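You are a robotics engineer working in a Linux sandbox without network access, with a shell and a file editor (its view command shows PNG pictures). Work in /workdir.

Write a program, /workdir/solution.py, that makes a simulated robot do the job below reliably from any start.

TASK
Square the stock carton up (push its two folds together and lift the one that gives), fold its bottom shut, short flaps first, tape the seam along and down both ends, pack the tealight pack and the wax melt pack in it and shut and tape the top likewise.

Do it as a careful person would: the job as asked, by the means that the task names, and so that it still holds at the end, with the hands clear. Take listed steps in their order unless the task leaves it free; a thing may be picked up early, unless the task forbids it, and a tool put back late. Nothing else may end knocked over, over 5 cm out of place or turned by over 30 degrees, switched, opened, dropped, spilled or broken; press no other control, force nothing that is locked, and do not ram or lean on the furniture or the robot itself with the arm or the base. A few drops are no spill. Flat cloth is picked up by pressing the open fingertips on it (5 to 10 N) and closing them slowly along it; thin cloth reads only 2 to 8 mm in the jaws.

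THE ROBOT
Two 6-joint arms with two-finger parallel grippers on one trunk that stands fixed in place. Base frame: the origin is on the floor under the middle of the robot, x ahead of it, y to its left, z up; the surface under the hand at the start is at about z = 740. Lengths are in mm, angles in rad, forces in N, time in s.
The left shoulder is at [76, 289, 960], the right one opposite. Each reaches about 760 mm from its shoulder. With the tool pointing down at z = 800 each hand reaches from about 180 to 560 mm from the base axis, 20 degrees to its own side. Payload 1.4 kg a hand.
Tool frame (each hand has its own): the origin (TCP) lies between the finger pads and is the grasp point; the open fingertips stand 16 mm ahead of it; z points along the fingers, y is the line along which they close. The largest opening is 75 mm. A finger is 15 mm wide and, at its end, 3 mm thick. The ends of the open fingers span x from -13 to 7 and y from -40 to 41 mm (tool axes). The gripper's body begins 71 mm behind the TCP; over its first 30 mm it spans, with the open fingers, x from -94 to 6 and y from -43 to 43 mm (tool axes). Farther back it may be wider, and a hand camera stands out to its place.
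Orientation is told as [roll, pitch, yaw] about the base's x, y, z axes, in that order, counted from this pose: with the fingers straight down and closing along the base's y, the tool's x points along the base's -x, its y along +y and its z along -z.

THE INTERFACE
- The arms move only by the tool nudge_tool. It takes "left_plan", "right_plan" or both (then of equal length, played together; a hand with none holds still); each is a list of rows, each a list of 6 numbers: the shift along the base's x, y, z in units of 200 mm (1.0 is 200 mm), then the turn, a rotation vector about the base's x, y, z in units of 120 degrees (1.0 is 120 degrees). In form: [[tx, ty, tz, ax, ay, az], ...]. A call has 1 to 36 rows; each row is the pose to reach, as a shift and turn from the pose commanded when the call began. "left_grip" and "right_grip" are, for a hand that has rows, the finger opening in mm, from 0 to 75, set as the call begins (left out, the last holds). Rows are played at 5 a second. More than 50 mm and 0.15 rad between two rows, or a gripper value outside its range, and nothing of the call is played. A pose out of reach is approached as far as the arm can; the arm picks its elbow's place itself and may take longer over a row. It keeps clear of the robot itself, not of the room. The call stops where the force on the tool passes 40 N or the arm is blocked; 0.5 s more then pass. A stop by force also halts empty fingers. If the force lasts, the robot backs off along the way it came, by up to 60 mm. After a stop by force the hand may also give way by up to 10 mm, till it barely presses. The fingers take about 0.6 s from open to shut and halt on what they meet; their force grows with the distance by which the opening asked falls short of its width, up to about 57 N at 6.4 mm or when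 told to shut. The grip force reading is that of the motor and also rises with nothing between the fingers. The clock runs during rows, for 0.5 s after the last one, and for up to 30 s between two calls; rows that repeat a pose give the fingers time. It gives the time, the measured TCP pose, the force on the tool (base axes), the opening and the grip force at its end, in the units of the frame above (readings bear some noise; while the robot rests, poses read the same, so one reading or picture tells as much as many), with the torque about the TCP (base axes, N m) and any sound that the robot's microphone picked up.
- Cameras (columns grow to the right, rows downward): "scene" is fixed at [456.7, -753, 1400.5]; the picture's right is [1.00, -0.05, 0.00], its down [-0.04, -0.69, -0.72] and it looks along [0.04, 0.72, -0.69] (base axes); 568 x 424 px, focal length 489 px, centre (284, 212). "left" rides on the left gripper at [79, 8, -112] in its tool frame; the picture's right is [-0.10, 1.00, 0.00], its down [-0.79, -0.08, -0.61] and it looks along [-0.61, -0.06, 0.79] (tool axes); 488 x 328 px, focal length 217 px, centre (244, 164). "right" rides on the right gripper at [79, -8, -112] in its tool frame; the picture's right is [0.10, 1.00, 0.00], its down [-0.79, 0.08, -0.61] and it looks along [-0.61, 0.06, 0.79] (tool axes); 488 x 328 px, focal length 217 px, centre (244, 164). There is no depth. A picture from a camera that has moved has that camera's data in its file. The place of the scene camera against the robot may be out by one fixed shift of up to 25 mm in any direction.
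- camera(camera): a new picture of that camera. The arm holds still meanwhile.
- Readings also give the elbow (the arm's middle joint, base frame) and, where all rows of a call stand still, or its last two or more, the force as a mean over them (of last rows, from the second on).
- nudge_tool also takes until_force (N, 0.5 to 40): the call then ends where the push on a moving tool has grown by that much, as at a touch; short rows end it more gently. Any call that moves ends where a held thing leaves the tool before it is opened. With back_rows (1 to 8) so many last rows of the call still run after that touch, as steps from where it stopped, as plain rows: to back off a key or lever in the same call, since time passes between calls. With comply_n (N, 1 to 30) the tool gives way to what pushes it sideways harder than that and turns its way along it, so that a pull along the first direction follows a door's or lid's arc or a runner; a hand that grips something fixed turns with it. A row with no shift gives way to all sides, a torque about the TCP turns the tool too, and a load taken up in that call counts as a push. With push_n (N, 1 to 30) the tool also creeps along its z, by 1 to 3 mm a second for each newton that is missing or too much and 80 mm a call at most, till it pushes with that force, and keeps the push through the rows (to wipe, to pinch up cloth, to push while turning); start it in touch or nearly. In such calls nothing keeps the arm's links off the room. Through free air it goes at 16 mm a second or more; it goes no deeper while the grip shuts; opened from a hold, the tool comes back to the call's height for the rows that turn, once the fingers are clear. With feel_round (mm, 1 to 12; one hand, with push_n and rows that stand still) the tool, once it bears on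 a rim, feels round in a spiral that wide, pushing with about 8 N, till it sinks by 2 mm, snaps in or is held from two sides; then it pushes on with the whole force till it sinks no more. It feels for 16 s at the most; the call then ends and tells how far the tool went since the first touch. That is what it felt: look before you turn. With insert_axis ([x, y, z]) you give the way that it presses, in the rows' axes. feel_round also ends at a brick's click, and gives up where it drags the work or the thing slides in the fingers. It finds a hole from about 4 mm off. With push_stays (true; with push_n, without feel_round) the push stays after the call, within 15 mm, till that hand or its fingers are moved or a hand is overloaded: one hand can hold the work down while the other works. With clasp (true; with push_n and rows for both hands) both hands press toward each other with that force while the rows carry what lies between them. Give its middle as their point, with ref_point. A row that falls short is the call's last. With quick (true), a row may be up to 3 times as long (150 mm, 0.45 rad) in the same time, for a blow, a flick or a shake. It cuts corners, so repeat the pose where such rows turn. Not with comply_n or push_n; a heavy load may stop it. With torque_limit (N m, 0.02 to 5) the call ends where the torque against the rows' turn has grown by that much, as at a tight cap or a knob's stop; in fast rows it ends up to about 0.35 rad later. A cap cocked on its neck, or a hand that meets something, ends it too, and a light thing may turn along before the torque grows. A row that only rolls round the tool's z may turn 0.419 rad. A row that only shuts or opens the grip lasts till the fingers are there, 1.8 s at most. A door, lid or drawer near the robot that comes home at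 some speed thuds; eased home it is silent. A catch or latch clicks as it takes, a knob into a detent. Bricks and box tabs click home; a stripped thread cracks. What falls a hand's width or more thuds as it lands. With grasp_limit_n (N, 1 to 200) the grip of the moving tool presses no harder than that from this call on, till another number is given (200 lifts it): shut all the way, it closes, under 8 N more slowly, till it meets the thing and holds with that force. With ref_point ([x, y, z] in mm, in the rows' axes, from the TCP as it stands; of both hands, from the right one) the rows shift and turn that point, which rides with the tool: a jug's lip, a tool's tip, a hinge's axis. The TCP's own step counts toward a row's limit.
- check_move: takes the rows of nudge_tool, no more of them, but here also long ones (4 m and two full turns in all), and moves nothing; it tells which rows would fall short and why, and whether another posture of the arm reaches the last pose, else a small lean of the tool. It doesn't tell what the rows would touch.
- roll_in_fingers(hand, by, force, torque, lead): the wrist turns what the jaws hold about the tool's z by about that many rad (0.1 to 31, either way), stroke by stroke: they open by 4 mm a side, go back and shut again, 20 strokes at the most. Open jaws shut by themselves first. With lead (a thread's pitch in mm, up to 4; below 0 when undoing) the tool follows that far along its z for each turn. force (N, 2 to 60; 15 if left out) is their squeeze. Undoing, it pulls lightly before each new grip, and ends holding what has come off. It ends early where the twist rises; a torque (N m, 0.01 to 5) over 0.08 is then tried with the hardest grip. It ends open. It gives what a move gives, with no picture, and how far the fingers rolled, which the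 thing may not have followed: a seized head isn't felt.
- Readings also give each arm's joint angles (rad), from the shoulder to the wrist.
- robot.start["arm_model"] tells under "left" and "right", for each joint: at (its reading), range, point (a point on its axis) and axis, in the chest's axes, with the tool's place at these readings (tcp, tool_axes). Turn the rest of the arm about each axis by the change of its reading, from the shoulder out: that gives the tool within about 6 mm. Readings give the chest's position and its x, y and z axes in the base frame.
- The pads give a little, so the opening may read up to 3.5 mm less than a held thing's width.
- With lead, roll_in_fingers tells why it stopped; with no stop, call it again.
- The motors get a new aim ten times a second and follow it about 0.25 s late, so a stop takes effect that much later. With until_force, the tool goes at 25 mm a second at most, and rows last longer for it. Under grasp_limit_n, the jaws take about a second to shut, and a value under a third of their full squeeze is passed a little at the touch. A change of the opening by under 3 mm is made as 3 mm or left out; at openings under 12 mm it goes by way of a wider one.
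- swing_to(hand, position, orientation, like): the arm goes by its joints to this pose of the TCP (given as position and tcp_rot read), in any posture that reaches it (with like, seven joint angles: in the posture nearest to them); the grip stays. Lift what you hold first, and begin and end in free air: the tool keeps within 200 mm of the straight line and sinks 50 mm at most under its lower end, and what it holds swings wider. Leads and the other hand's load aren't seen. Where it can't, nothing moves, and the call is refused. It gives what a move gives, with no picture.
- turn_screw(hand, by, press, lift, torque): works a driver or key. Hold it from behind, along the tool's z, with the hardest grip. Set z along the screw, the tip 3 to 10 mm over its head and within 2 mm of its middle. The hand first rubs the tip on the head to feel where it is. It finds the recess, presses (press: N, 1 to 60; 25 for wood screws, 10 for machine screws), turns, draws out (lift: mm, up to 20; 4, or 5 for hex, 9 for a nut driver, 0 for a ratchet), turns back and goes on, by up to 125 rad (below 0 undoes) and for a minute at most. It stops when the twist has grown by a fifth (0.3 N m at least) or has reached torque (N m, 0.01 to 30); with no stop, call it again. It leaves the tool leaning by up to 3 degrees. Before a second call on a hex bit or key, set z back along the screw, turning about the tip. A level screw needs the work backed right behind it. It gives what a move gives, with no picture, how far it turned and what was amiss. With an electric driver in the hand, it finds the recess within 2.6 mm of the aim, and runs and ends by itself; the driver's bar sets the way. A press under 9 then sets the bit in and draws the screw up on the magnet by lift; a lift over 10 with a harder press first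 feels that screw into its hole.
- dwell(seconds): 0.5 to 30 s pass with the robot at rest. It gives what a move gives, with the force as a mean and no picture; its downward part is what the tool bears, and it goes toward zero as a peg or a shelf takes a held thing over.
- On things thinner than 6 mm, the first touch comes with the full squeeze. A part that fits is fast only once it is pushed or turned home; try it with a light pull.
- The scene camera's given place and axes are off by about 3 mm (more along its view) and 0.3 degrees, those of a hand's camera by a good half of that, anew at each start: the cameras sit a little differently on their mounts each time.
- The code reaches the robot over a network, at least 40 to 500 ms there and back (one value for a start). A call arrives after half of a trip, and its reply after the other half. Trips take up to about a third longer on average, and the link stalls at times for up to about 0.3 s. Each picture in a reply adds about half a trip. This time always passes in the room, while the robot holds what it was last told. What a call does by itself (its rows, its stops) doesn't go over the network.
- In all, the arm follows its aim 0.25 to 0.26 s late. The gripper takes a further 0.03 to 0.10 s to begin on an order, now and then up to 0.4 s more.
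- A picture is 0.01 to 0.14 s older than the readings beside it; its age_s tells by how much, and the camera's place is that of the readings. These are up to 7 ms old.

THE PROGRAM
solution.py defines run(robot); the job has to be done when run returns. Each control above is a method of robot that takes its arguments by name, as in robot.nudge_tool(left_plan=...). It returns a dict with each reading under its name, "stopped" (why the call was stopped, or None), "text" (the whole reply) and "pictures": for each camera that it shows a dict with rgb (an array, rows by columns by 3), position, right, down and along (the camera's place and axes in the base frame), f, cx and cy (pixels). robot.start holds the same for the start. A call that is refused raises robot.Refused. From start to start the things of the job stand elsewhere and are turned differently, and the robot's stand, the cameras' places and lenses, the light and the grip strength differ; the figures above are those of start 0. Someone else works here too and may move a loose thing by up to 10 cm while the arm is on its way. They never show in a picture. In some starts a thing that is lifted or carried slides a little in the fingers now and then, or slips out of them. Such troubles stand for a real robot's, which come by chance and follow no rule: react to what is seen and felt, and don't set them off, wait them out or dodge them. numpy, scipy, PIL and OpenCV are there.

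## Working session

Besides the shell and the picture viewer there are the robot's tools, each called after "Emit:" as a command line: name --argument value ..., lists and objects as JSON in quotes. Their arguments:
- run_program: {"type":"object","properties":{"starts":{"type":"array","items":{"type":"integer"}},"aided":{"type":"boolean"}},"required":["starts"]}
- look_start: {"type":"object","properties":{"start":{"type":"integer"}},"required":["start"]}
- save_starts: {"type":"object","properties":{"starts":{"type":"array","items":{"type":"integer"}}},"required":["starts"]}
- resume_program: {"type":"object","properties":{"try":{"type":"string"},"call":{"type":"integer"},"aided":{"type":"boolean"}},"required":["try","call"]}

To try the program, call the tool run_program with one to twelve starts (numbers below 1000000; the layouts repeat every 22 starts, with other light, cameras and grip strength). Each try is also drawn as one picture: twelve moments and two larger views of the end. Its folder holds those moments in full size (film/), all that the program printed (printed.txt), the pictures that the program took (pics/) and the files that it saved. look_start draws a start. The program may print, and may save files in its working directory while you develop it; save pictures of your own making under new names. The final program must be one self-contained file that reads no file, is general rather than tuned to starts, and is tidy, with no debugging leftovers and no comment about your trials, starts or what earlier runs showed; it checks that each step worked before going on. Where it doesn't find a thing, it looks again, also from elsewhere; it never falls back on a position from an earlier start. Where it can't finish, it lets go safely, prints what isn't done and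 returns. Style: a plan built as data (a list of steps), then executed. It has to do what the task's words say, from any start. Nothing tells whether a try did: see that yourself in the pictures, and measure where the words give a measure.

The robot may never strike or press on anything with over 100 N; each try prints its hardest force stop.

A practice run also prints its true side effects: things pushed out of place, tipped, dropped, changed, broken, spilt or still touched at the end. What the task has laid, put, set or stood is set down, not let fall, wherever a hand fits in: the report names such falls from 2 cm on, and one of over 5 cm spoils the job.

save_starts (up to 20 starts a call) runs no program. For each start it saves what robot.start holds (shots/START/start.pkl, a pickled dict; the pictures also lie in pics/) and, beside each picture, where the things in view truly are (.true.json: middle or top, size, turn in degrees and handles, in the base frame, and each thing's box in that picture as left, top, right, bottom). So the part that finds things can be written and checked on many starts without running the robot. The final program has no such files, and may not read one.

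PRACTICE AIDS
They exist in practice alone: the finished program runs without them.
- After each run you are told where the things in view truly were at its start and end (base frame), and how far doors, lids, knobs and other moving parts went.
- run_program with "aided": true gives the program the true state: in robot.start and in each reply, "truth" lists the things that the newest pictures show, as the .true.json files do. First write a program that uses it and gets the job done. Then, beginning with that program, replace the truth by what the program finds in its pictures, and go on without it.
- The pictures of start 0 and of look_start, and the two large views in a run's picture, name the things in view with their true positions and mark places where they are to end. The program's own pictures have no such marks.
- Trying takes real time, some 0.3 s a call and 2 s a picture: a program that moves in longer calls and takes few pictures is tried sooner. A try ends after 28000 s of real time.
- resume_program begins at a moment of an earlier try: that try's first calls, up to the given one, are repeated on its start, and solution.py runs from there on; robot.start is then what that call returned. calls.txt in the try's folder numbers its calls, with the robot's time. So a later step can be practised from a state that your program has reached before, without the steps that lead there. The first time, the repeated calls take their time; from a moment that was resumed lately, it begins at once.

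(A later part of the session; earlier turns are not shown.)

```bash
cd /workdir && cat src/e_poses.py src/f_job.py
```

```text
# ---------------------------------------------------------------- where the hands go

END_WALL = HALF_LONG + CARD_THICK
SIDE_WALL = HALF_WIDE + CARD_THICK
TOP_WALL = LONG_HINGE + CARD_THICK
FLAP_REACH = LONG_HINGE + FLAP


def raised(pose, height):
    return moved(pose, height * Z)


def resting(hand):
    return vec(330, 300 * SIDE[hand], 1010), leaning(hand, Y, 0, 20)


def lookout(hand, target, offset):
    """A pose from which to watch a target; the offset is that of the left hand."""
    return watching(hand, target, vec(*offset[:3]) * vec(1, SIDE[hand], 1), SIDE[hand] * offset[3])


def pressing(hand, point, force=0.0):
    """Shut fingertips on something that lies flat."""
    out = unit(level(point - BASE[hand]))
    pose = within_reach(hand, tip_at(point, tool(out * sin(22) - Z * cos(22), -out)), 0.15)
    return pushing(hand, pose, -force * Z)


def on_flap(carton, outward, angle, radius, gap):
    """A point off the outer face of the standing carton's upper flap on that side, and the face's normal."""
    is_long = abs(outward @ carton.away) > 0.5
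    hinge = HALF_WIDE * outward + LONG_HINGE * Z if is_long else HALF_LONG * outward + SHORT_HINGE * Z
    normal, run = cos(angle) * outward + sin(angle) * Z, cos(angle) * Z - sin(angle) * outward
    return carton.centre + hinge + radius * run + (CARD_THICK + gap) * normal, normal


def at_short_flap(hand, carton, angle, force=0.0, gap=0.0, opening=75, radius=None, inward=None):
    """The open hand's inner finger on the short flap of its side; the other finger stays outside the wall."""
    angles = (20, 45, 70, 90, 120, 160)
    radius = radius or np.interp(angle, angles, (66, 63, 58, 55, 55, 48))
    inward = inward or np.interp(angle, angles, (35, 28, 22, 20, 18, 10))
    point, normal = on_flap(carton, SIDE[hand] * carton.along, angle, radius, gap)
    pose = tip_at(point - 10 * carton.away, leaning(hand, carton.along, inward, 22), -SIDE[hand] * opening / 2)
    return pushing(hand, pose, -force * normal)


def far_hand(carton):
    """The far long flap falls to the hand on whose side the carton stands."""
    return LEFT if carton.centre[1] > 20 else RIGHT


def at_long_flap(hand, carton, angle, radius, force=0.0, gap=0.0, outward=15):
    """Shut fingertips on the hand's long flap."""
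    side = 1 if hand == far_hand(carton) else -1
    point, normal = on_flap(carton, side * carton.away, angle, radius, gap)
    R = leaning(hand, carton.along, 40, outward if side > 0 else 30)
    return pushing(hand, tip_at(point + SIDE[far_hand(carton)] * 15 * carton.along, R), -force * normal)


def at_far_corner(carton, angle, back=0.0):
    """The right hand, from beyond the carton's end, on both faces of the far long flap."""
    hinge = carton.centre + HALF_WIDE * carton.away + LONG_HINGE * Z
    z = carton.along * sin(68) - Z * cos(68)
    p = hinge + CARD_THICK / 2 * carton.away - 88 * carton.along + 58 * Z - back * z
    return swung((p, tool(z, -Z)), hinge, rot(carton.along, -angle))


def clasping(hand, middle, yaw, force=0.0, gap=0.0, outward=22.0, lift=0.0):
    """Shut fingertips on the carton's end walls, to both sides of a point."""
    along = rot(Z, yaw) @ Y
    R = leaning(hand, along, 32, outward + (0.65 if hand == RIGHT else -0.5) * yaw) @ rot(Z, 0.4 * yaw * (hand == LEFT))
    pose = tip_at(middle + SIDE[hand] * (END_WALL + 2 + gap) * along, R)
    return pushing(hand, pose, lift * Z - SIDE[hand] * force * along)


def over_seam(carton, along, height, force=0.0, push=0.0):
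    """The open left hand astride the seam, a finger on each long flap."""
    pose = tip_at(carton.top + along * carton.along + height * Z, tool(-Z - carton.along, carton.along))
    return pushing(LEFT, pose, push * carton.along - force * Z)


def beside_seam(carton, along, height, force=0.0, push=0.0, aside=55):
    """The shut left hand on the far long flap, clear of the gun's way."""
    toward = -carton.along * cos(54) - carton.away * sin(54)
    R = tool(toward * sin(62) - Z * cos(62), -Z) @ rot(Z, -85)
    pose = tip_at(carton.top + along * carton.along + aside * carton.away + height * Z, R)
    return pushing(LEFT, pose, push * carton.along - force * (Z + 0.1 * carton.away))


def holding_pack(point, axis, lean):
    """The hand across a pack, its camera toward axis and its fingers leaning away from that."""
    return point, tool(-Z * cos(lean) - axis * sin(lean), axis)


def reaching(point, toward):
    """The left hand low over the table, leaning as far out as it must to get to a point; or None."""
    return first_in_reach(LEFT, [holding_pack(point - short * toward, -toward, lean)
                                 for short in (0, 5, 10) for lean in (40, 46, 52)])


def raking(point, turn):
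    """The left hand's shut fingers laid flat, facing left (turn 1) or right (-1) and, as far as they can, back; or None."""
    out = unit(level(point - BASE[LEFT]))

    def rake(short, slant):
        ahead = rot(Z, turn * slant) @ out
        return tip_at(point - short * out, tool(ahead * sin(64) - Z * cos(64), turn * np.cross(Z, ahead)))

    return first_in_reach(LEFT, [rake(short, slant) for short in range(0, 40, 5) for slant in range(45, 14, -2)])


def pack_grasp(pack, height, shift=0.0):
    """The most upright grasp of a pack that the left arm reaches, as (point, axis, lean), or None."""
    for lean, ahead in [(0, 0), (10, 0), (20, 0), (30, 0), (30, 12), (38, 12)]:
        for axis in sorted((pack.axis, -pack.axis), key=lambda axis: axis @ (pack.centre - BASE[LEFT])):
            point = level(pack.centre + (ahead + shift) * axis) + height * Z
            pose = holding_pack(point, axis, lean)
            if room(LEFT, pose, raised(pose, 60)) > 0.1:
                return point, axis, lean
    return None


def holding_gun(gun, lean=0):
    """The hand on the gun's handle: leaning, to shift it, or upright with the camera over the roll, to tape."""
    p, R = gun
    return p + R @ GUN_GRIP, tool(sin(lean) * R[:, 0] - cos(lean) * R[:, 2], R[:, 0] * (-1 if lean else 1))


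def bearing_gun(gun, lean=0, force=np.zeros(3)):
    """The aim that holds the gun there and presses its roller on with a force."""
    p, R = gun
    return pushing(RIGHT, holding_gun(gun, lean), force, p + R @ ROLLER, GUN_WEIGHT, p + R @ GUN_MASS)


def gun_standing(roller, along, lean):
    """The gun on its roller, its handle up and leaning the way that it travels."""
    x, y = -cos(lean) * Z - sin(lean) * along, sin(lean) * Z - cos(lean) * along
    R = np.column_stack([x, y, np.cross(x, y)])
    return roller - R @ ROLLER, R


def gun_in_hand(pose):
    grip = holding_gun((np.zeros(3), np.eye(3)))
    R = pose[1] @ grip[1].T
    return pose[0] - R @ grip[0], R


# ---------------------------------------------------------------- the job

# Camera offsets from what is watched (x, y, z, roll), given for the left hand.
LOOKOUTS = [(-170, 230, 290, 0), (-230, 170, 240, 20), (-40, 280, 270, -10)]
SURVEY = [{LEFT: ((520, 130), (-220, 150, 340, 0)), RIGHT: ((480, -330), (-200, 170, 340, 0))},
          {LEFT: ((480, -120), (-70, 330, 290, -20)), RIGHT: ((500, -520), (-190, -40, 330, 30))},
          {LEFT: ((540, 60), (-260, 130, 260, 50)), RIGHT: ((480, -180), (-70, 330, 290, -20))},
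          {LEFT: ((480, -60), (-190, 230, 330, -30)), RIGHT: ((480, -250), (-230, 200, 250, 50))}]
FLAT_PLACE = vec(520, -120, TABLE)
PACK_GRIP, CLASP, HOLD_DOWN = 16.0, 9.0, 22.0
TOP_PRESS, WALL_PRESS = 10.0, 6.0
LONG_FOLD = [(12, 4.5), (24, 6.5), (40, 6.5), (58, 6.5), (75, 7.5), (90, 10)]   # angle, force
FOLDED = 36.0   # long flaps that have sprung back no farther than this reach under the open fingertips


class Job:
    """What is known of the things on the table, and how they are found and carried."""

    def __init__(self, robot):
        self.arms = Arms(robot)
        self.packs = {"tealight": Pack("tealight pack", YELLOW, (125, 46, 40)),
                      "wax melt": Pack("wax melt pack", TEAL, (95, 54, 36))}
        self.carton = self.gun = self.gun_home = self.edge = self.set_down = None

    def watch(self, target, offset, hands=HANDS, **options):
        self.arms.travel({hand: lookout(hand, target, offset) for hand in hands}, **options)
        self.arms.regain()
        return self.arms.look(*hands)

    def survey(self):
        """Finds everything on the table, and from the same pictures how the arms and cameras are off."""
        self.arms.travel({hand: within_reach(hand, raised(self.arms.aim[hand], 30)) for hand in HANDS})
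        self.arms.regain()
        self.arms.calibration, views = {hand: np.zeros(9) for hand in HANDS}, []
        for spots in SURVEY:
            self.arms.travel({hand: lookout(hand, vec(*spot, TABLE), offset) for hand, (spot, offset) in spots.items()},
                             grip=75, hold=1)
            views += self.arms.look(*HANDS)

        def recalibrate(corrections):
            for hand, correction in zip(HANDS, corrections.reshape(2, 9)):
                self.arms.calibration[hand] = correction
            for view in views:
                view.place(self.arms.calibration[view.hand])

        flat, firm = Carton([0, 0, 0, FLAT, *OPEN], False, OPEN), [1] * 5
        values, agreement = locate(views, flat.model, [None, *flat.values[1:]], vec(30, 30, 15, *firm), calibrate=True)
        require(agreement > GOOD_FIT, "the flat carton is not to be seen")
        recalibrate(values[8:])
        flat = Carton(values[:8], False, OPEN)
        flat = max(flat, flat.changed(yaw=wrap(flat.yaw + 180)), key=lambda carton: slot_darkness(views, carton))
        tealight, wax = self.packs.values()
        require(tealight.find(views) and wax.find(views), "a pack is not to be seen")
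        self.gun = None
        require(self.find_gun(views), "the tape gun is not to be seen")

        def everything(v):
            return flat.model(v[:8]) + tealight.model(v[8:11]) + wax.model(v[11:14]) + gun_model(v[14:17])

        recalibrate(np.zeros(18))
        guess, spread = np.r_[flat.values, tealight.values, wax.values, self.gun], vec(9, 9, 3, *firm, *[9, 9, 3] * 3)
        values = fit(views, everything, guess, spread, calibrate=True)[0]
        recalibrate(values[17:])
        self.carton, self.edge = Carton(values[:8], False, OPEN), find_table_edge(views)
        tealight.values, wax.values, self.gun = values[8:17].reshape(3, 3)
        self.gun_home = None

    def see_carton(self, *expected, lookouts=LOOKOUTS):
        """Looks from both sides, and from elsewhere if need be, for the carton in one of these states."""
        expected, views = expected or (self.carton,), []
        for offset in lookouts:
            views += self.watch(expected[0].centre, offset)
            for state in expected:
                carton, agreement = find_carton(views, state)
                if agreement > GOOD_FIT:
                    self.carton = carton
                    return views
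        raise Trouble("the carton is not to be seen as it should be")

    def confirm_carton(self, *hands):
        """A last look, just before the hands touch it, that the carton is still where it was."""
        carton, agreement = find_carton(self.arms.look(*hands or HANDS), self.carton)
        shift = norm(level(carton.centre - self.carton.centre)) + 2 * abs(wrap(carton.yaw - self.carton.yaw, 180))
        require(shift < 25 or agreement < GOOD_FIT, "the carton has been moved")

    # ------------------------------------------------------------ the packs

    def see_pack(self, pack):
        views = []
        for offset in [(-170, 60, 300, 0)] + LOOKOUTS:
            views += self.watch(pack.centre, offset, [LEFT])
            if pack.find(views):
                return
        raise Trouble(f"the {pack.name} is not to be seen")

    def pull_nearer(self, pack):
        """Draws a pack that is out of reach in by its near end; one that lies crosswise is raked in on a curve."""
        arms, out = self.arms, unit(level(pack.centre - BASE[LEFT]))
        slant = wrap(pack.values[2] - heading(out), 180)
        axis, toward = rot(Z, slant) @ out, rot(Z, slant - np.clip(slant, -12, 12)) @ out
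        end = level(pack.centre) - pack.size[0] / 2 * axis + (TABLE + 27) * Z
        pose, goal = reaching(end + 16 * axis, toward), reaching(end - 85 * out, out)
        if pose and goal:
            arms.travel({LEFT: within_reach(LEFT, moved(pose, 70 * Z - 60 * toward))}, grip=75)
            arms.go({LEFT: [moved(pose, -45 * toward), pose]}, step=15, hold=1)
            arms.grip([LEFT], 0, PACK_GRIP, hold=5)
            arms.go({LEFT: goal}, step=15, brushing=True)
            arms.grip([LEFT], 75)
            arms.go({LEFT: moved(goal, 70 * Z - 40 * out)})
            pack.values = vec(*(end + (pack.size[0] / 2 - 101) * out)[:2], heading(out))
        else:
            turn = -1 if -70 < slant < 0 else 1
            axis = axis * turn * np.copysign(1, slant)
            corner = level(pack.centre) - pack.size[0] / 2 * axis + pack.size[1] / 2 * turn * np.cross(axis, Z)
            path = [raking(corner + 15 * out - 25 * turn * np.cross(Z, out) + (TABLE + 17) * Z, turn)]
            require(path[0], f"the {pack.name} is out of reach")
            path.append(moved(path[0], 25 * turn * np.cross(Z, out)))
            for _ in range(7):
                p, R = path[-1]
                path.append(raking(p + 16 * R[:, 2] + 24 * R[:, 0], turn) or path[-1])
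            arms.travel({LEFT: moved(path[0], 70 * Z - 20 * out)}, grip=0)
            arms.go({LEFT: path[0]}, step=20, hold=1)
            arms.go({LEFT: path[1:] + [moved(path[-1], 60 * Z - 15 * path[-1][1][:, 0])]}, step=12)
            pack.values = pack.values + level(path[-1][0] - path[1][0])
        self.see_pack(pack)

    def take_pack(self, pack, height, shift=0.0):
        """Grasps a pack with the TCP at this height and lifts it; gives the grasp as (point, axis, lean)."""
        arms = self.arms
        for _ in range(6):
            grasp = pack_grasp(pack, height, shift)
            if grasp is None:
                self.pull_nearer(pack)
                continue
            pose, before = holding_pack(*grasp), pack.centre
            arms.travel({LEFT: [within_reach(LEFT, raised(pose, 150)), raised(pose, 70)]}, grip=75, hold=1)
            if not pack.find(arms.look(LEFT)):
                self.see_pack(pack)
            elif norm(pack.centre - before) < 15 and pack_grasp(pack, height, shift):
                break
        else:
            raise Trouble(f"the {pack.name} can't be reached")
        point, axis, lean = pack_grasp(pack, height, shift)
        pose = holding_pack(point, axis, lean)
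        arms.go({LEFT: [raised(pose, 45), pose]}, step=20, hold=1)
        arms.settle(LEFT, pose)
        arms.grip([LEFT], 0, PACK_GRIP, hold=5)
        self.set_down = lambda: self.lower_pack(pack, point, axis, lean)
        require(abs(arms.opening(LEFT) - pack.size[1]) < 7, f"the {pack.name} is not in the fingers")
        arms.go({LEFT: pushing(LEFT, raised(pose, 45), 2 * Z)}, step=15)
        return point, axis, lean

    def lower_pack(self, pack, point, axis, lean):
        pose = holding_pack(point, axis, lean)
        self.arms.travel({LEFT: pushing(LEFT, raised(pose, 45), 2 * Z)})
        self.arms.go({LEFT: raised(pose, -1)}, step=12, hold=1)
        self.arms.grip([LEFT], 75)
        self.set_down = None
        self.arms.go({LEFT: raised(pose, 70)})

    def set_packs_aside(self):
        """Lays the packs side by side at the left, clear of the carton's way and within easy reach."""
        slots = [vec(max(self.edge + 85, 400), y, TABLE) for y in (420, 330)]
        packs = sorted(self.packs.values(), key=lambda pack: norm(level(pack.centre - BASE[LEFT])))
        for pack, other in zip(packs, packs[::-1]):
            if min(norm(level(pack.centre - slot)) for slot in slots) < 25 and abs(pack.axis @ X) > 0.95:
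                continue
            slot = max(slots, key=lambda slot: min(55, *(other.distance(slot + a * X) for a in (-60, 0, 60))))
            point, axis, lean = self.take_pack(pack, TABLE + 27)
            self.lower_pack(pack, slot - (point - pack.centre) @ axis * X + 27 * Z, -X, lean)
            pack.values = vec(*slot[:2], 0)
            if not pack.find(self.arms.look(LEFT)):
                self.see_pack(pack)
            require(norm(level(pack.centre - slot)) < 25, f"the {pack.name} is not where it was laid")

    # ------------------------------------------------------------ the tape gun

    def find_gun(self, views):
        values, agreement = locate(views, gun_model, [None] * 3 if self.gun is None else self.gun, vec(30, 30, 15), 360, 15)
        if agreement > 0.55:
            self.gun = values
        return agreement > 0.55

    def see_gun(self):
        views = []
        for offset in [(-170, -30, 300, 0)] + LOOKOUTS:
            views += self.watch(gun_lying(self.gun)[0], offset, [RIGHT])
            if self.find_gun(views):
                return
        raise Trouble("the tape gun is not to be seen")

    def take_gun(self, lean):
        arms = self.arms
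        for _ in range(4):
            before = self.gun
            arms.travel({RIGHT: within_reach(RIGHT, raised(holding_gun(gun_lying(before), lean), 100))}, grip=60, hold=1)
            if not self.find_gun(arms.look(RIGHT)):
                self.see_gun()
            elif norm(self.gun[:2] - before[:2]) < 15:
                break
        else:
            raise Trouble("the tape gun doesn't stay put")
        place, gun = self.gun, gun_lying(self.gun)
        pose = holding_gun(gun, lean)
        require(room(RIGHT, pose) > 0, "the tape gun can't be taken where it lies")
        arms.go({RIGHT: [raised(pose, 50), pose]}, step=20, hold=1)
        arms.settle(RIGHT, pose)
        arms.grip([RIGHT], 0)
        self.set_down = lambda: self.lay_gun(place, lean)
        require(abs(arms.opening(RIGHT) - HANDLE_WIDTH) < 5, "the tape gun is not in the fingers")
        arms.go({RIGHT: bearing_gun(raised(gun, 35 if lean else 90), lean)}, step=15)

    def lay_gun(self, place, lean):
        gun = gun_lying(place)
        self.arms.travel({RIGHT: bearing_gun(raised(gun, 35 if lean else 110), lean)}, step=30)
        self.arms.go({RIGHT: [bearing_gun(raised(gun, 12), lean), raised(holding_gun(gun, lean), -2)]}, step=12, hold=1)
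        self.arms.grip([RIGHT], 60)
        self.gun, self.set_down = np.array(place), None
        self.arms.go({RIGHT: within_reach(RIGHT, raised(holding_gun(gun, lean), 100))})
        if not self.find_gun(self.arms.look(RIGHT)):
            self.see_gun()

    def shift_gun(self, place):
        def off():
            return norm(self.gun[:2] - place[:2]) + 2 * abs(wrap(self.gun[2] - place[2]))

        if off() > 25:
            ends = gun_lying(self.gun), gun_lying(place)
            lean = next((a for a in (20, 30) if room(RIGHT, *(raised(holding_gun(g, a), 40) for g in ends)) > 0.15), 40)
            self.take_gun(lean)
            if self.gun_home is None:
                self.gun_home = self.gun
            self.lay_gun(place, lean)
            require(off() < 35, "the tape gun is not where it was laid")

    def ready_gun(self):
        """Turns the gun so that the hand can take it the way round that taping needs."""
        self.shift_gun(vec(max(420, self.edge + 80), -500, 50))

    def return_gun(self):
        if self.gun_home is not None:
            self.shift_gun(self.gun_home)
```

```bash
cd /workdir && cat src/g_carton.py src/h_tape.py
```

```text
    # ------------------------------------------------------------ squaring up and turning

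    def slide_flat(self):
        """Slides the flat carton under two fingertips until it lies straight before the robot."""
        for _ in range(6):
            self.see_carton()
            centre, yaw, goal = level(self.carton.centre) + TABLE * Z, wrap(self.carton.yaw), FLAT_PLACE.copy()
            if abs(yaw) < 5 and norm(centre - goal) < 22:
                return
            turn = -np.clip(yaw, -50, 50)
            if abs(yaw) > 50:
                goal[0] = min(goal[0], self.edge + 245)
            lead = np.clip(0.4 * (goal - centre)[1], 0, 60) * (abs(yaw) < 45) * self.carton.along

            def tip(hand, share, height, force=0.0):
                offset = rot(Z, turn * share) @ (lead + rot(Z, -turn / 2) @ (100 * SIDE[hand] * Y))
                return pressing(hand, centre + (goal - centre) * share + offset + height * Z, force)

            self.arms.travel(each(tip, 0, 80), grip=0)
            self.confirm_carton()
            self.arms.go(each(lambda hand: [tip(hand, 0, 25), tip(hand, 0, 9, 7)]), step=15, hold=1)
            self.arms.go(each(lambda hand: [tip(hand, share, 9, 7) for share in np.linspace(0.2, 1.05, 5)]), step=15, hold=1)
            self.arms.go(each(lambda hand: [tip(hand, 1, 25), tip(hand, 1, 130)]))
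            self.carton = self.carton.changed(place=goal, yaw=yaw + turn)
        raise Trouble("the carton doesn't slide into place")

    def square_up(self):
        """Pushes the two folds together, lifts the right one, and bends it past square so that it stays."""
        if self.carton.skew > 70:
            self.slide_flat()
        arms, carton = self.arms, self.carton
        right, away, start = -carton.along, carton.away, 90 - carton.skew
        fixed = level(carton.centre) - (HALF_LONG + HALF_WIDE * sin(carton.skew)) * right + TABLE * Z
        stop = tool(1.1 * right + 0.1 * away - Z, -away)

        def fold(angle):
            return fixed + (222 + 160 * cos(angle)) * right + 160 * sin(angle) * Z

        def lifter(point, angle):
            overhang = np.interp(angle, (0, 45, 90, 135), (0, 0.32, 0.32, 0))
            return tip_at(point, tool(overhang * right + 0.4 * away - Z, -away))

        def squeezing(stages):
            lines = [(angle, force * unit(fold(angle) - fixed)) for angle, force in stages]
            return {LEFT: [pushing(LEFT, tip_at(fixed, stop), level(push) - 2 * Z) for _, push in lines],
                    RIGHT: [pushing(RIGHT, lifter(fold(angle) - 4 * Z, angle), -push) for angle, push in lines]}

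        first = start * (start > 20)
        arms.travel({LEFT: tip_at(fixed - 25 * right + 100 * Z, stop), RIGHT: lifter(fold(first) + 20 * right + 100 * Z, 0)},
                    grip=0)
        self.confirm_carton()
        arms.go({LEFT: tip_at(fixed - 15 * right - 2 * Z, stop), RIGHT: lifter(fold(first) + 18 * right - 2 * Z, 0)}, step=15)
        if not first:
            for stages in ([(0, 5), (0, 12)], [(6, 18), (12, 27)]):
                arms.go(squeezing(stages), step=10, hold=1)
        stages = [(25, 16), (40, 11), (60, 8), (80, 7), (100, 7), (115, 8), (128, 9), (138, 10)]
        arms.go(squeezing([(angle, force) for angle, force in stages if angle > first]), step=10, hold=5)
        paths = squeezing([(120, 4), (100, 0)])
        paths[LEFT][1:] = [tip_at(fixed - out * right + up * Z, stop) for out, up in ((30, 10), (70, 40), (70, 120))]
        paths[RIGHT] += [lifter(fold(80) + 25 * right + 5 * Z, 0), lifter(fold(80) + 70 * right - 40 * away + 40 * Z, 0)]
        arms.go(paths, step=15)
        self.see_carton(*[carton.changed(place=fixed + (HALF_LONG + HALF_WIDE * sin(skew)) * right, skew=skew)
                          for skew in (2, 45, FLAT)])
        require(abs(self.carton.skew) < 12, "the carton is not square")

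    def stand_up(self, x, y):
        """Pinches both short flaps of the lying carton and rolls it till it stands with them on top."""
        arms, carton = self.arms, self.carton
        if carton.standing:
            return
        foot, margin = (TOP_WALL, 70) if carton.lower == SHUT else (FLAP_REACH, 98)
        goal = vec(max(x, self.edge + margin), y, 0)
        start = level(carton.centre) + max(5, min(570, self.edge + 325) - carton.centre[0]) * carton.away

        def pinch(hand, roll, dip, reach, height=0.0, lift=0.0, centre=start):
            turn = rot(Z, -carton.yaw * roll / 90) @ rot(carton.along, roll)
            middle = centre + (goal - centre) * roll / 90 + (TABLE + SIDE_WALL * cos(roll) + foot * sin(roll) + height) * Z
            p = middle + turn @ (SIDE[hand] * (HALF_LONG + CARD_THICK / 2) * carton.along - reach * carton.away - 5 * Z)
            return pushing(hand, (p, turn @ tool(carton.away * cos(dip) - Z * sin(dip), -Z)), lift * Z)

        def shut(*hands):
            arms.grip(hands, 0)
            require(all(arms.opening(hand) > 1 for hand in hands), "a flap is not in the fingers")

        here, lift = level(carton.centre), 1.0
        arms.travel(each(pinch, 0, 50, 165, 130, centre=here), grip=50)
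        self.confirm_carton()
        arms.travel(each(pinch, 0, 30, 156, 15, centre=here))
        arms.go(each(lambda hand: [pinch(hand, 0, 26, 132, centre=here), pinch(hand, 0, 17, 124)]), step=10, hold=1)
        shut(*HANDS)
        arms.go(each(lambda hand: [pinch(hand, roll, 17, 126, 8, lift) for roll in (0, 10, 20, 30, 45)]), step=15, hold=1)
        for hand in HANDS:
            arms.grip([hand], 16)
            arms.go({hand: [pinch(hand, 45, -5, 122, 5), pinch(hand, 45, -28, 106, 4)]}, turn=0.08, hold=1, brushing=True)
            shut(hand)
        arms.go(each(lambda hand: [pinch(hand, roll, -28, 106, 12, lift) for roll in (50, 60, 70, 80, 90)]), step=15, hold=1)
        arms.go(each(pinch, 90, -28, 106, -2), step=8, hold=1)
        arms.grip(HANDS, 40)
        arms.go(each(lambda hand: [pinch(hand, 90, -28, 150), pinch(hand, 90, -35, 180)]), brushing=True)
        self.see_carton(carton.changed(place=goal, yaw=0, standing=True), carton)
        require(self.carton.standing, "the carton doesn't stand")

    def clasp(self, middle, yaw):
        """Sets a fingertip on each end wall, to both sides of a point."""
        self.arms.travel(each(clasping, middle + 110 * Z, yaw, gap=50, outward=28), grip=0)
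        self.confirm_carton()
        self.arms.go(each(lambda hand: [clasping(hand, middle, yaw, gap=gap) for gap in (22, 5)]))
        self.arms.go(each(clasping, middle, yaw, CLASP), step=10)

    def turn_to(self, x, y, yaw):
        """Slides and turns the standing carton between two fingertips."""
        for _ in range(3):
            carton = self.carton
            goal = vec(max(x, self.edge + 92), y, carton.centre[2])
            if abs(carton.yaw - yaw) < 6 and norm(carton.centre - goal) < 25:
                return

            def tips(hand, share, force=0.0, gap=0.0):
                middle = carton.centre + (goal - carton.centre) * share + 10 * Z
                return clasping(hand, middle, carton.yaw + (yaw - carton.yaw) * share, force, gap)

            self.clasp(carton.centre + 10 * Z, carton.yaw)
            self.arms.go(each(lambda hand: [tips(hand, share, CLASP) for share in np.linspace(0.125, 1.03, 8)]),
                         step=12, turn=0.07, hold=1)
            self.arms.go(each(lambda hand: [tips(hand, 1), tips(hand, 1, gap=22)]), step=12)
            self.arms.go(each(clasping, goal + 110 * Z - 40 * rot(Z, yaw) @ X, yaw, gap=50, outward=32))
            self.see_carton(carton.changed(place=goal, yaw=yaw))
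        require(abs(self.carton.yaw - yaw) < 10, "the carton doesn't turn")

    def lay_down(self):
        """Rolls the carton away over its far edge, clasped near its taped end, till its open end faces the robot."""
        carton = self.carton
        if not carton.standing:
            return
        hold = vec(-SIDE_WALL - 58, 0, FLAP_REACH + 10)
        first, last = level(carton.centre) + SIDE_WALL * carton.away, vec(530 - FLAP_REACH, -60, 0)

        def tips(hand, roll, force=CLASP, gap=0.0, height=0.0):
            yaw = carton.yaw * (1 - roll / 90)
            pivot = first + (last - first) * roll / 90 + (TABLE + height + np.interp(roll, (0, 35, 90), (0, 5, -2))) * Z
            middle = pivot + rot(Z, yaw) @ rot(Y, roll) @ hold
            return clasping(hand, middle, yaw, force, gap, 22 + roll / 7, 0.5 * (force > 0))

        self.clasp(first + TABLE * Z + rot(Z, carton.yaw) @ hold, carton.yaw)
        self.arms.go(each(lambda hand: [tips(hand, roll) for roll in range(10, 91, 10)]), step=10, hold=2)
        self.arms.go(each(lambda hand: [tips(hand, 90, 0), tips(hand, 90, 0, 25), tips(hand, 90, 0, 50, 80)]), step=15)
        self.see_carton(carton.changed(last + FLAP_REACH * X, 0, flaps=OPEN, standing=False, lower=SHUT), carton)
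        require(not self.carton.standing, "the carton doesn't lie down")

    # ------------------------------------------------------------ flaps

    def bend_short_flaps(self, hands, angles):
        """Pinches the upright short flaps and bends them about their creases."""
        carton = self.carton

        def pinch(hand, angle, above=0.0):
            hinge = carton.centre + SIDE[hand] * HALF_LONG * carton.along + SHORT_HINGE * Z
            p = hinge + SIDE[hand] * CARD_THICK / 2 * carton.along + (68 + above) * Z
            R = leaning(hand, carton.along, 0, 35 if angles[0] > 0 else 25)
            return swung((p, R), hinge, rot(carton.away, SIDE[hand] * angle))

        self.arms.go({hand: pinch(hand, 0) for hand in hands}, step=15, hold=1)
        self.arms.grip(hands, 0)
        require(all(self.arms.opening(hand) > 1 for hand in hands), "a flap is not in the fingers")
        self.arms.go({hand: [pinch(hand, angle) for angle in angles] for hand in hands}, brushing=True)
        self.arms.grip(hands, 40)
        self.arms.go({hand: pinch(hand, angles[-1] * 0.7, 42) for hand in hands}, brushing=True)

    def above_short_flap(self, hand):
        point = self.carton.centre + SIDE[hand] * HALF_LONG * self.carton.along + (FLAP_REACH + 45) * Z
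        return point, leaning(hand, self.carton.along, 0, 32)

    def push_short_flaps(self, hands, start):
        def path(hand):
            return [at_short_flap(hand, self.carton, angle, min(5.5, 1 + (angle - start) / 4.5))
                    for angle in (*np.linspace(start, 55, 5), 70, 85, 100, 115)]

        self.arms.go({hand: path(hand) for hand in hands}, step=12, hold=1)

    def crease(self, hand):
        """Squeezes a short flap toward its wall, far enough for it to spring back to about level."""
        for angle, force, opening in [(130, 3, 55), (150, 2, 35), (165, 1, 20)]:
            self.arms.go({hand: at_short_flap(hand, self.carton, angle, force, opening=opening)},
                         step=8, hold=2, grip=opening, brushing=True, grasp_limit_n=22)

    def leave_short_flap(self, hand):
        carton = self.carton
        self.arms.go({hand: at_short_flap(hand, carton, 122)}, step=10, grip=75, brushing=True, grasp_limit_n=200)
        self.arms.go({hand: [at_short_flap(hand, carton, 90), at_short_flap(hand, carton, 60, gap=15),
                             at_short_flap(hand, carton, 0, gap=20, radius=100)]}, brushing=True)

    def fold_bottom_short_flaps(self):
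        """The open tube shears at a touch, so the first flap is bent in by a pinch, and then wedges it."""
        arms, carton = self.arms, self.carton

        def backstop(gap):
            point = on_flap(carton, carton.along, 0, -20, gap)[0]
            return tip_at(point, leaning(LEFT, carton.along, 50, 25))

        arms.travel({LEFT: at_short_flap(LEFT, carton, 0, gap=50, opening=0, radius=105, inward=25),
                     RIGHT: self.above_short_flap(RIGHT)}, grip={LEFT: 0, RIGHT: 45})
        self.confirm_carton()
        arms.go({LEFT: [backstop(40), backstop(6)]})
        if carton.flaps[1] < 20:
            self.bend_short_flaps([RIGHT], (15, 30, 44))
        arms.go({RIGHT: at_short_flap(RIGHT, carton, 10, gap=20, radius=110)})
        arms.go({RIGHT: at_short_flap(RIGHT, carton, 15, gap=15)}, grip=75, hold=1)
        self.push_short_flaps([RIGHT], 18)
        self.crease(RIGHT)
        arms.go({LEFT: [backstop(40), at_short_flap(LEFT, carton, 0, gap=20)]}, grip=75)
        self.push_short_flaps([LEFT], 0)
        self.crease(LEFT)
        self.leave_short_flap(RIGHT)
        self.leave_short_flap(LEFT)
        self.see_carton(carton.changed(flaps=(90, 90, *carton.flaps[2:])))
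        require(min(self.carton.flaps[:2]) > 70, "the short flaps are not folded in")

    def fold_top_short_flaps(self):
        """The packs keep the left flap from being creased, so it is held down till the far flap lies over it."""
        arms, carton = self.arms, self.carton
        arms.travel(each(at_short_flap, carton, -15, gap=25, radius=115), grip=75)
        self.confirm_carton()
        arms.go(each(at_short_flap, carton, -15, gap=20))
        self.push_short_flaps(HANDS, -10)
        holding = moved(at_short_flap(LEFT, carton, 102, 4), -18 * carton.away)
        arms.go({LEFT: holding}, step=10)
        self.crease(RIGHT)
        arms.wait(20)
        self.leave_short_flap(RIGHT)
        arms.travel({RIGHT: raised(at_far_corner(carton, 10, 70), 25)}, grip=55)
        arms.go({RIGHT: [at_far_corner(carton, 0, 55), at_far_corner(carton, 0)]}, step=15, hold=1)
        arms.grip([RIGHT], 0)
        require(arms.opening(RIGHT) > 1, "the far flap is not in the fingers")
        arms.go({RIGHT: [at_far_corner(carton, angle) for angle in (15, 30, 45, 56, 66, 38)]}, step=10, turn=0.08, brushing=True)
        arms.grip([RIGHT], 30)
        arms.go({RIGHT: at_far_corner(carton, 32, 70), LEFT: raised(holding, 105)}, step=20, brushing=True)
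        self.see_carton(carton.changed(flaps=(88, 90, 0, 32)))
        require(min(self.carton.flaps[:2]) > 70 and self.carton.flaps[3] > 18, "the flaps don't stay folded in")

    def fold_long_flaps(self):
        """One after the other, while the other hand backs the opposite wall."""
        arms, carton = self.arms, self.carton
        far = far_hand(carton)
        near = LEFT if far == RIGHT else RIGHT

        def to_wall(hand):
            gap = 32 if hand == far else 16
            return [at_long_flap(hand, carton, 0, height, gap=gap, outward=lean) for height, lean in ((50, 25), (-8, 16))]

        arms.travel(each(at_long_flap, carton, 0, 115, gap=30, outward=28), grip=0)
        self.confirm_carton()
        for hand, other, rest in ((near, far, carton.flaps[2]), (far, near, carton.flaps[3])):
            stages = [(rest, 1)] + [(angle, min(force, (angle - rest) / 2.6)) for angle, force in LONG_FOLD if angle > rest]
            arms.go({hand: at_long_flap(hand, carton, rest, 64, gap=14, outward=22), other: to_wall(other)})
            arms.go({hand: [at_long_flap(hand, carton, angle, np.interp(angle, (45, 90), (64, 52)), force)
                            for angle, force in stages],
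                     other: [at_long_flap(other, carton, 0, -8, force * cos(angle)) for angle, force in stages]}, step=12, hold=4)
            arms.go({hand: [at_long_flap(hand, carton, 70, 50, gap=10), at_long_flap(hand, carton, 45, 70, gap=35)],
                     other: to_wall(other)[::-1]})
        arms.go(each(at_long_flap, carton, 20, 110, gap=40, outward=28))
        self.see_carton(carton.changed(flaps=(90, 90, 48, 48)), lookouts=LOOKOUTS[::-1])
        require(min(self.carton.flaps[2:]) > FOLDED, "the long flaps are not folded in")

    # ------------------------------------------------------------ packing

    def spread_short_flaps(self):
        self.arms.travel(each(self.above_short_flap), grip=45)
        self.confirm_carton()
        self.bend_short_flaps(HANDS, (-12, -24, -35, -18))
        self.see_carton(self.carton.changed(flaps=(-12, -12, 0, 0)))

    def put_in(self, name, aside):
        """Sets a pack on the carton's floor, this far beyond its middle and toward the left, clear of the right flap."""
        arms, pack = self.arms, self.packs[name]
        grip_height, off_middle = pack.size[2] - 4, (pack.size[0] - 95) / 3
        arms.travel({RIGHT: resting(RIGHT)})
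        point, axis, lean = self.take_pack(pack, TABLE + grip_height, -off_middle)
        require(lean < 15, f"the {pack.name} is not held upright")
        carton, floor = self.carton, TABLE + 2 * CARD_THICK

        def carrying(height, aside=0.0, along=16.0, extra=0.0, weight=2.0):
            p = level(carton.centre) + aside * carton.away + along * carton.along + (floor + grip_height + height) * Z
            pose = swung(holding_pack(p, carton.along, lean - 3 + extra), p, rot(carton.along, -aside / 3.5))
            return pushing(LEFT, within_reach(LEFT, pose), weight * Z)

        arms.travel({LEFT: [carrying(185, along=230, extra=15), carrying(185, along=10, extra=14)]}, step=30)
        self.confirm_carton(LEFT)
        arms.go({LEFT: [carrying(145, along=-off_middle, extra=5), carrying(85, along=0), carrying(50, along=10),
                        carrying(48, aside)]}, step=15)
        arms.go({LEFT: carrying(2, aside, weight=0)}, step=10, hold=1)
        arms.grip([LEFT], pack.size[1] + 10)
        self.set_down = None
        place = carton.centre + aside * carton.away + (16 + off_middle) * carton.along
        pack.values, pack.floor = vec(*place[:2], heading(carton.along)), floor
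        arms.go({LEFT: [carrying(50, aside, weight=0), carrying(60, along=5, weight=0), carrying(120, along=5, weight=0),
                        carrying(175, along=20, extra=14, weight=0)]}, step=20, brushing=True)
        require(pack.find(arms.look(LEFT)), f"the {pack.name} is not in the carton")
        self.see_carton()

    # ------------------------------------------------------------ taping

    def hold_down(self):
        arms, carton = self.arms, self.carton
        arms.travel({LEFT: over_seam(carton, 70, 100)}, grip=75)
        self.confirm_carton(LEFT)
        arms.go({LEFT: [over_seam(carton, 70, 50), over_seam(carton, 70, 22, 3)]}, step=15)
        require(arms.tip(LEFT)[2] > carton.top[2] + 14 or min(carton.flaps[2:]) > 65, "the long flaps don't carry the fingers")
        arms.go({LEFT: over_seam(carton, 70, 0, HOLD_DOWN)}, step=8, hold=2, grip=45, brushing=True)
        require(arms.tip(LEFT)[2] < carton.top[2] + 14, "the flaps don't go down")

    def draw_tape(self):
        """Rolls one strip up the right end, along the seam and down the left end, and cuts it there.

        The left hand keeps the flaps down and the carton in its place.
        """
        arms, carton = self.arms, self.carton
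        axes = np.column_stack([carton.along, carton.away, Z])
        origin, trim = carton.top.copy(), np.zeros(3)
        wall, deck, leg = END_WALL + ROLLER_RADIUS, ROLLER_RADIUS, -54
        in_air, on_top, on_wall = vec(1, 1, 1), vec(1, 0, 0), vec(0, 0, 1)

        def aim(along, height, lean, push=0.0, press=0.0):
            gun = gun_standing(origin + axes @ (vec(along, 0, height) + trim), carton.along, lean)
            return bearing_gun(gun, 0, axes @ vec(push, 0, -press))

        def roll(free, *stops, step=10, left=None):
            """Takes the roller through the stops and trims what it then lacks in the free directions."""
            arms.go({RIGHT: [aim(*stop) for stop in stops], **({LEFT: left} if left else {})}, step=step, turn=0.08)
            p, R = gun_in_hand(arms.pose(RIGHT))
            at = axes.T @ (p + R @ ROLLER - origin)
            trim[:] += 0.6 * np.clip(vec(stops[-1][0], 0, stops[-1][1]) - at, -10, 10) * free
            return at

        def along_top(*places):
            return [roll(on_top, (along, deck, np.interp(along, (-100, -25, 100), (0, 10, 52)), 0, TOP_PRESS))
                    for along in places][-1]

        roll(in_air, (-150, 0, -8), step=25)
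        roll(in_air, (-142, leg, -8), step=15)
        at = roll(on_wall, (-wall, leg, -8), (-wall, leg, -8, WALL_PRESS),
                  left=[arms.aim[LEFT], over_seam(carton, 70, 0, HOLD_DOWN, -4)])
        require(abs(at[0] + wall) < 22, "the roller doesn't meet the carton's end")
        origin += (at[0] + wall - 4) * carton.along
        for height in (-32, -10):
            roll(on_wall, (-wall, height, -8, WALL_PRESS))
        roll(0, (-wall, -8, -8, 1), (-wall, 10, -8), (-116, 21, -5), (-103, 19, -2), left=over_seam(carton, 70, 0, HOLD_DOWN))
        at = along_top(-100)
        require(abs(at[2] - deck) < 16, "the roller doesn't get on top")
        origin[2] += at[2] - deck + 2
        along_top(-75, -50, -25)

        arms.go({LEFT: [over_seam(carton, 70, 0, 3), over_seam(carton, 85, 28)]}, step=15, brushing=True)
        arms.go({LEFT: [beside_seam(carton, 60, 50, aside=80), beside_seam(carton, 25, 25)]}, grip=0)
        arms.go({LEFT: beside_seam(carton, 25, 0, 3)}, step=10, hold=1)
        arms.go({LEFT: beside_seam(carton, 25, 0, HOLD_DOWN)}, step=10)
        origin += 6 * carton.along
        along_top(0, 28, 55, 80)
        for _ in range(3):
            along_top(100)
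            roll(0, (104, deck, 53, 0, 2), (118, 11, 54), (130, 0, 55), (131, -20, 55))
            at = roll(on_wall, (wall - 3, -20, 55), (wall, -22, 55, -WALL_PRESS),
                      left=[arms.aim[LEFT], beside_seam(carton, 25, 0, HOLD_DOWN, 3)])
            if at[2] < -4:
                break
            origin += 10 * carton.along - 4 * Z
            trim[2] = 0
        else:
            raise Trouble("the roller doesn't get round the corner")
        for height in (-38, leg):
            roll(on_wall, (wall, height, 55, -WALL_PRESS))
        arms.heard = ""
        for lean in (46, 39, 32, 25):
            roll(on_wall, (wall, leg, lean, -4.5))
            if "snap" in arms.heard:
                break
        roll(0, (wall + 8, leg, lean), (155, leg, lean), (175, -20, lean), (175, 45, lean),
             left=beside_seam(carton, 25, 0, HOLD_DOWN), step=15)
        arms.go({LEFT: [beside_seam(carton, 25, 0, 2), beside_seam(carton, 25, 40), beside_seam(carton, 60, 90, aside=130)]},
                step=15)

    def seal(self, x, y, yaw):
        """Tapes the carton, turned so that both arms reach along its seam, and looks the strip over."""
        self.ready_gun()
        if min(self.carton.flaps[2:]) < FOLDED:
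            self.turn_to(x, y, 0)
            self.fold_long_flaps()
        self.turn_to(x, y, yaw)
        require(min(self.carton.flaps[2:]) > FOLDED, "the long flaps stand open")
        self.hold_down()
        self.take_gun(0)
        arms, carton, lay_gun = self.arms, self.carton, self.set_down
        start = bearing_gun(gun_standing(carton.top - 170 * carton.along + 70 * Z, carton.along, -5))

        def carry_back():
            p, R = gun_in_hand(arms.pose(RIGHT))
            roller = p + R @ ROLLER - carton.top
            p = p + np.copysign(40, roller @ carton.along) * carton.along * (roller[2] < 0)
            arms.go({RIGHT: [bearing_gun((p + up * Z, R)) for up in (0, max(0, 70 - roller[2]))]}, step=15)
            arms.travel({RIGHT: start}, step=25, turn=0.1)
            self.set_down = lay_gun
            lay_gun()

        arms.travel({RIGHT: start}, step=25, turn=0.1)
        self.set_down = carry_back
        self.draw_tape()
        carry_back()
        self.see_carton(carton.changed(flaps=SHUT))
        self.turn_to(x, y, 0)
        cover = tape_cover(self.see_carton(), self.carton)
        require(min(cover) > 0.7, "the tape doesn't cover the seam and both ends")

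    # ------------------------------------------------------------ leaving off

    def back_off(self):
        """Sets down what is held, lets go of the carton and draws the hands back."""
        arms = self.arms
        holding = [hand for hand in HANDS if self.set_down and arms.opening(hand) > 12 and arms.squeeze(hand) > 8]
        if holding:
            self.set_down()
        self.set_down = None
        for hand in set(HANDS) - set(holding):
            p, R = arms.pose(hand)
            arms.go({hand: (p, R)}, grip=min(75, arms.opening(hand) + 15), hold=2, brushing=True, grasp_limit_n=200)
            arms.go({hand: [within_reach(hand, (p - 50 * R[:, 2] + up * Z, R)) for up in (10, 70)]}, step=20, brushing=True)

    def clear_hands(self):
        self.arms.travel(each(resting))
```

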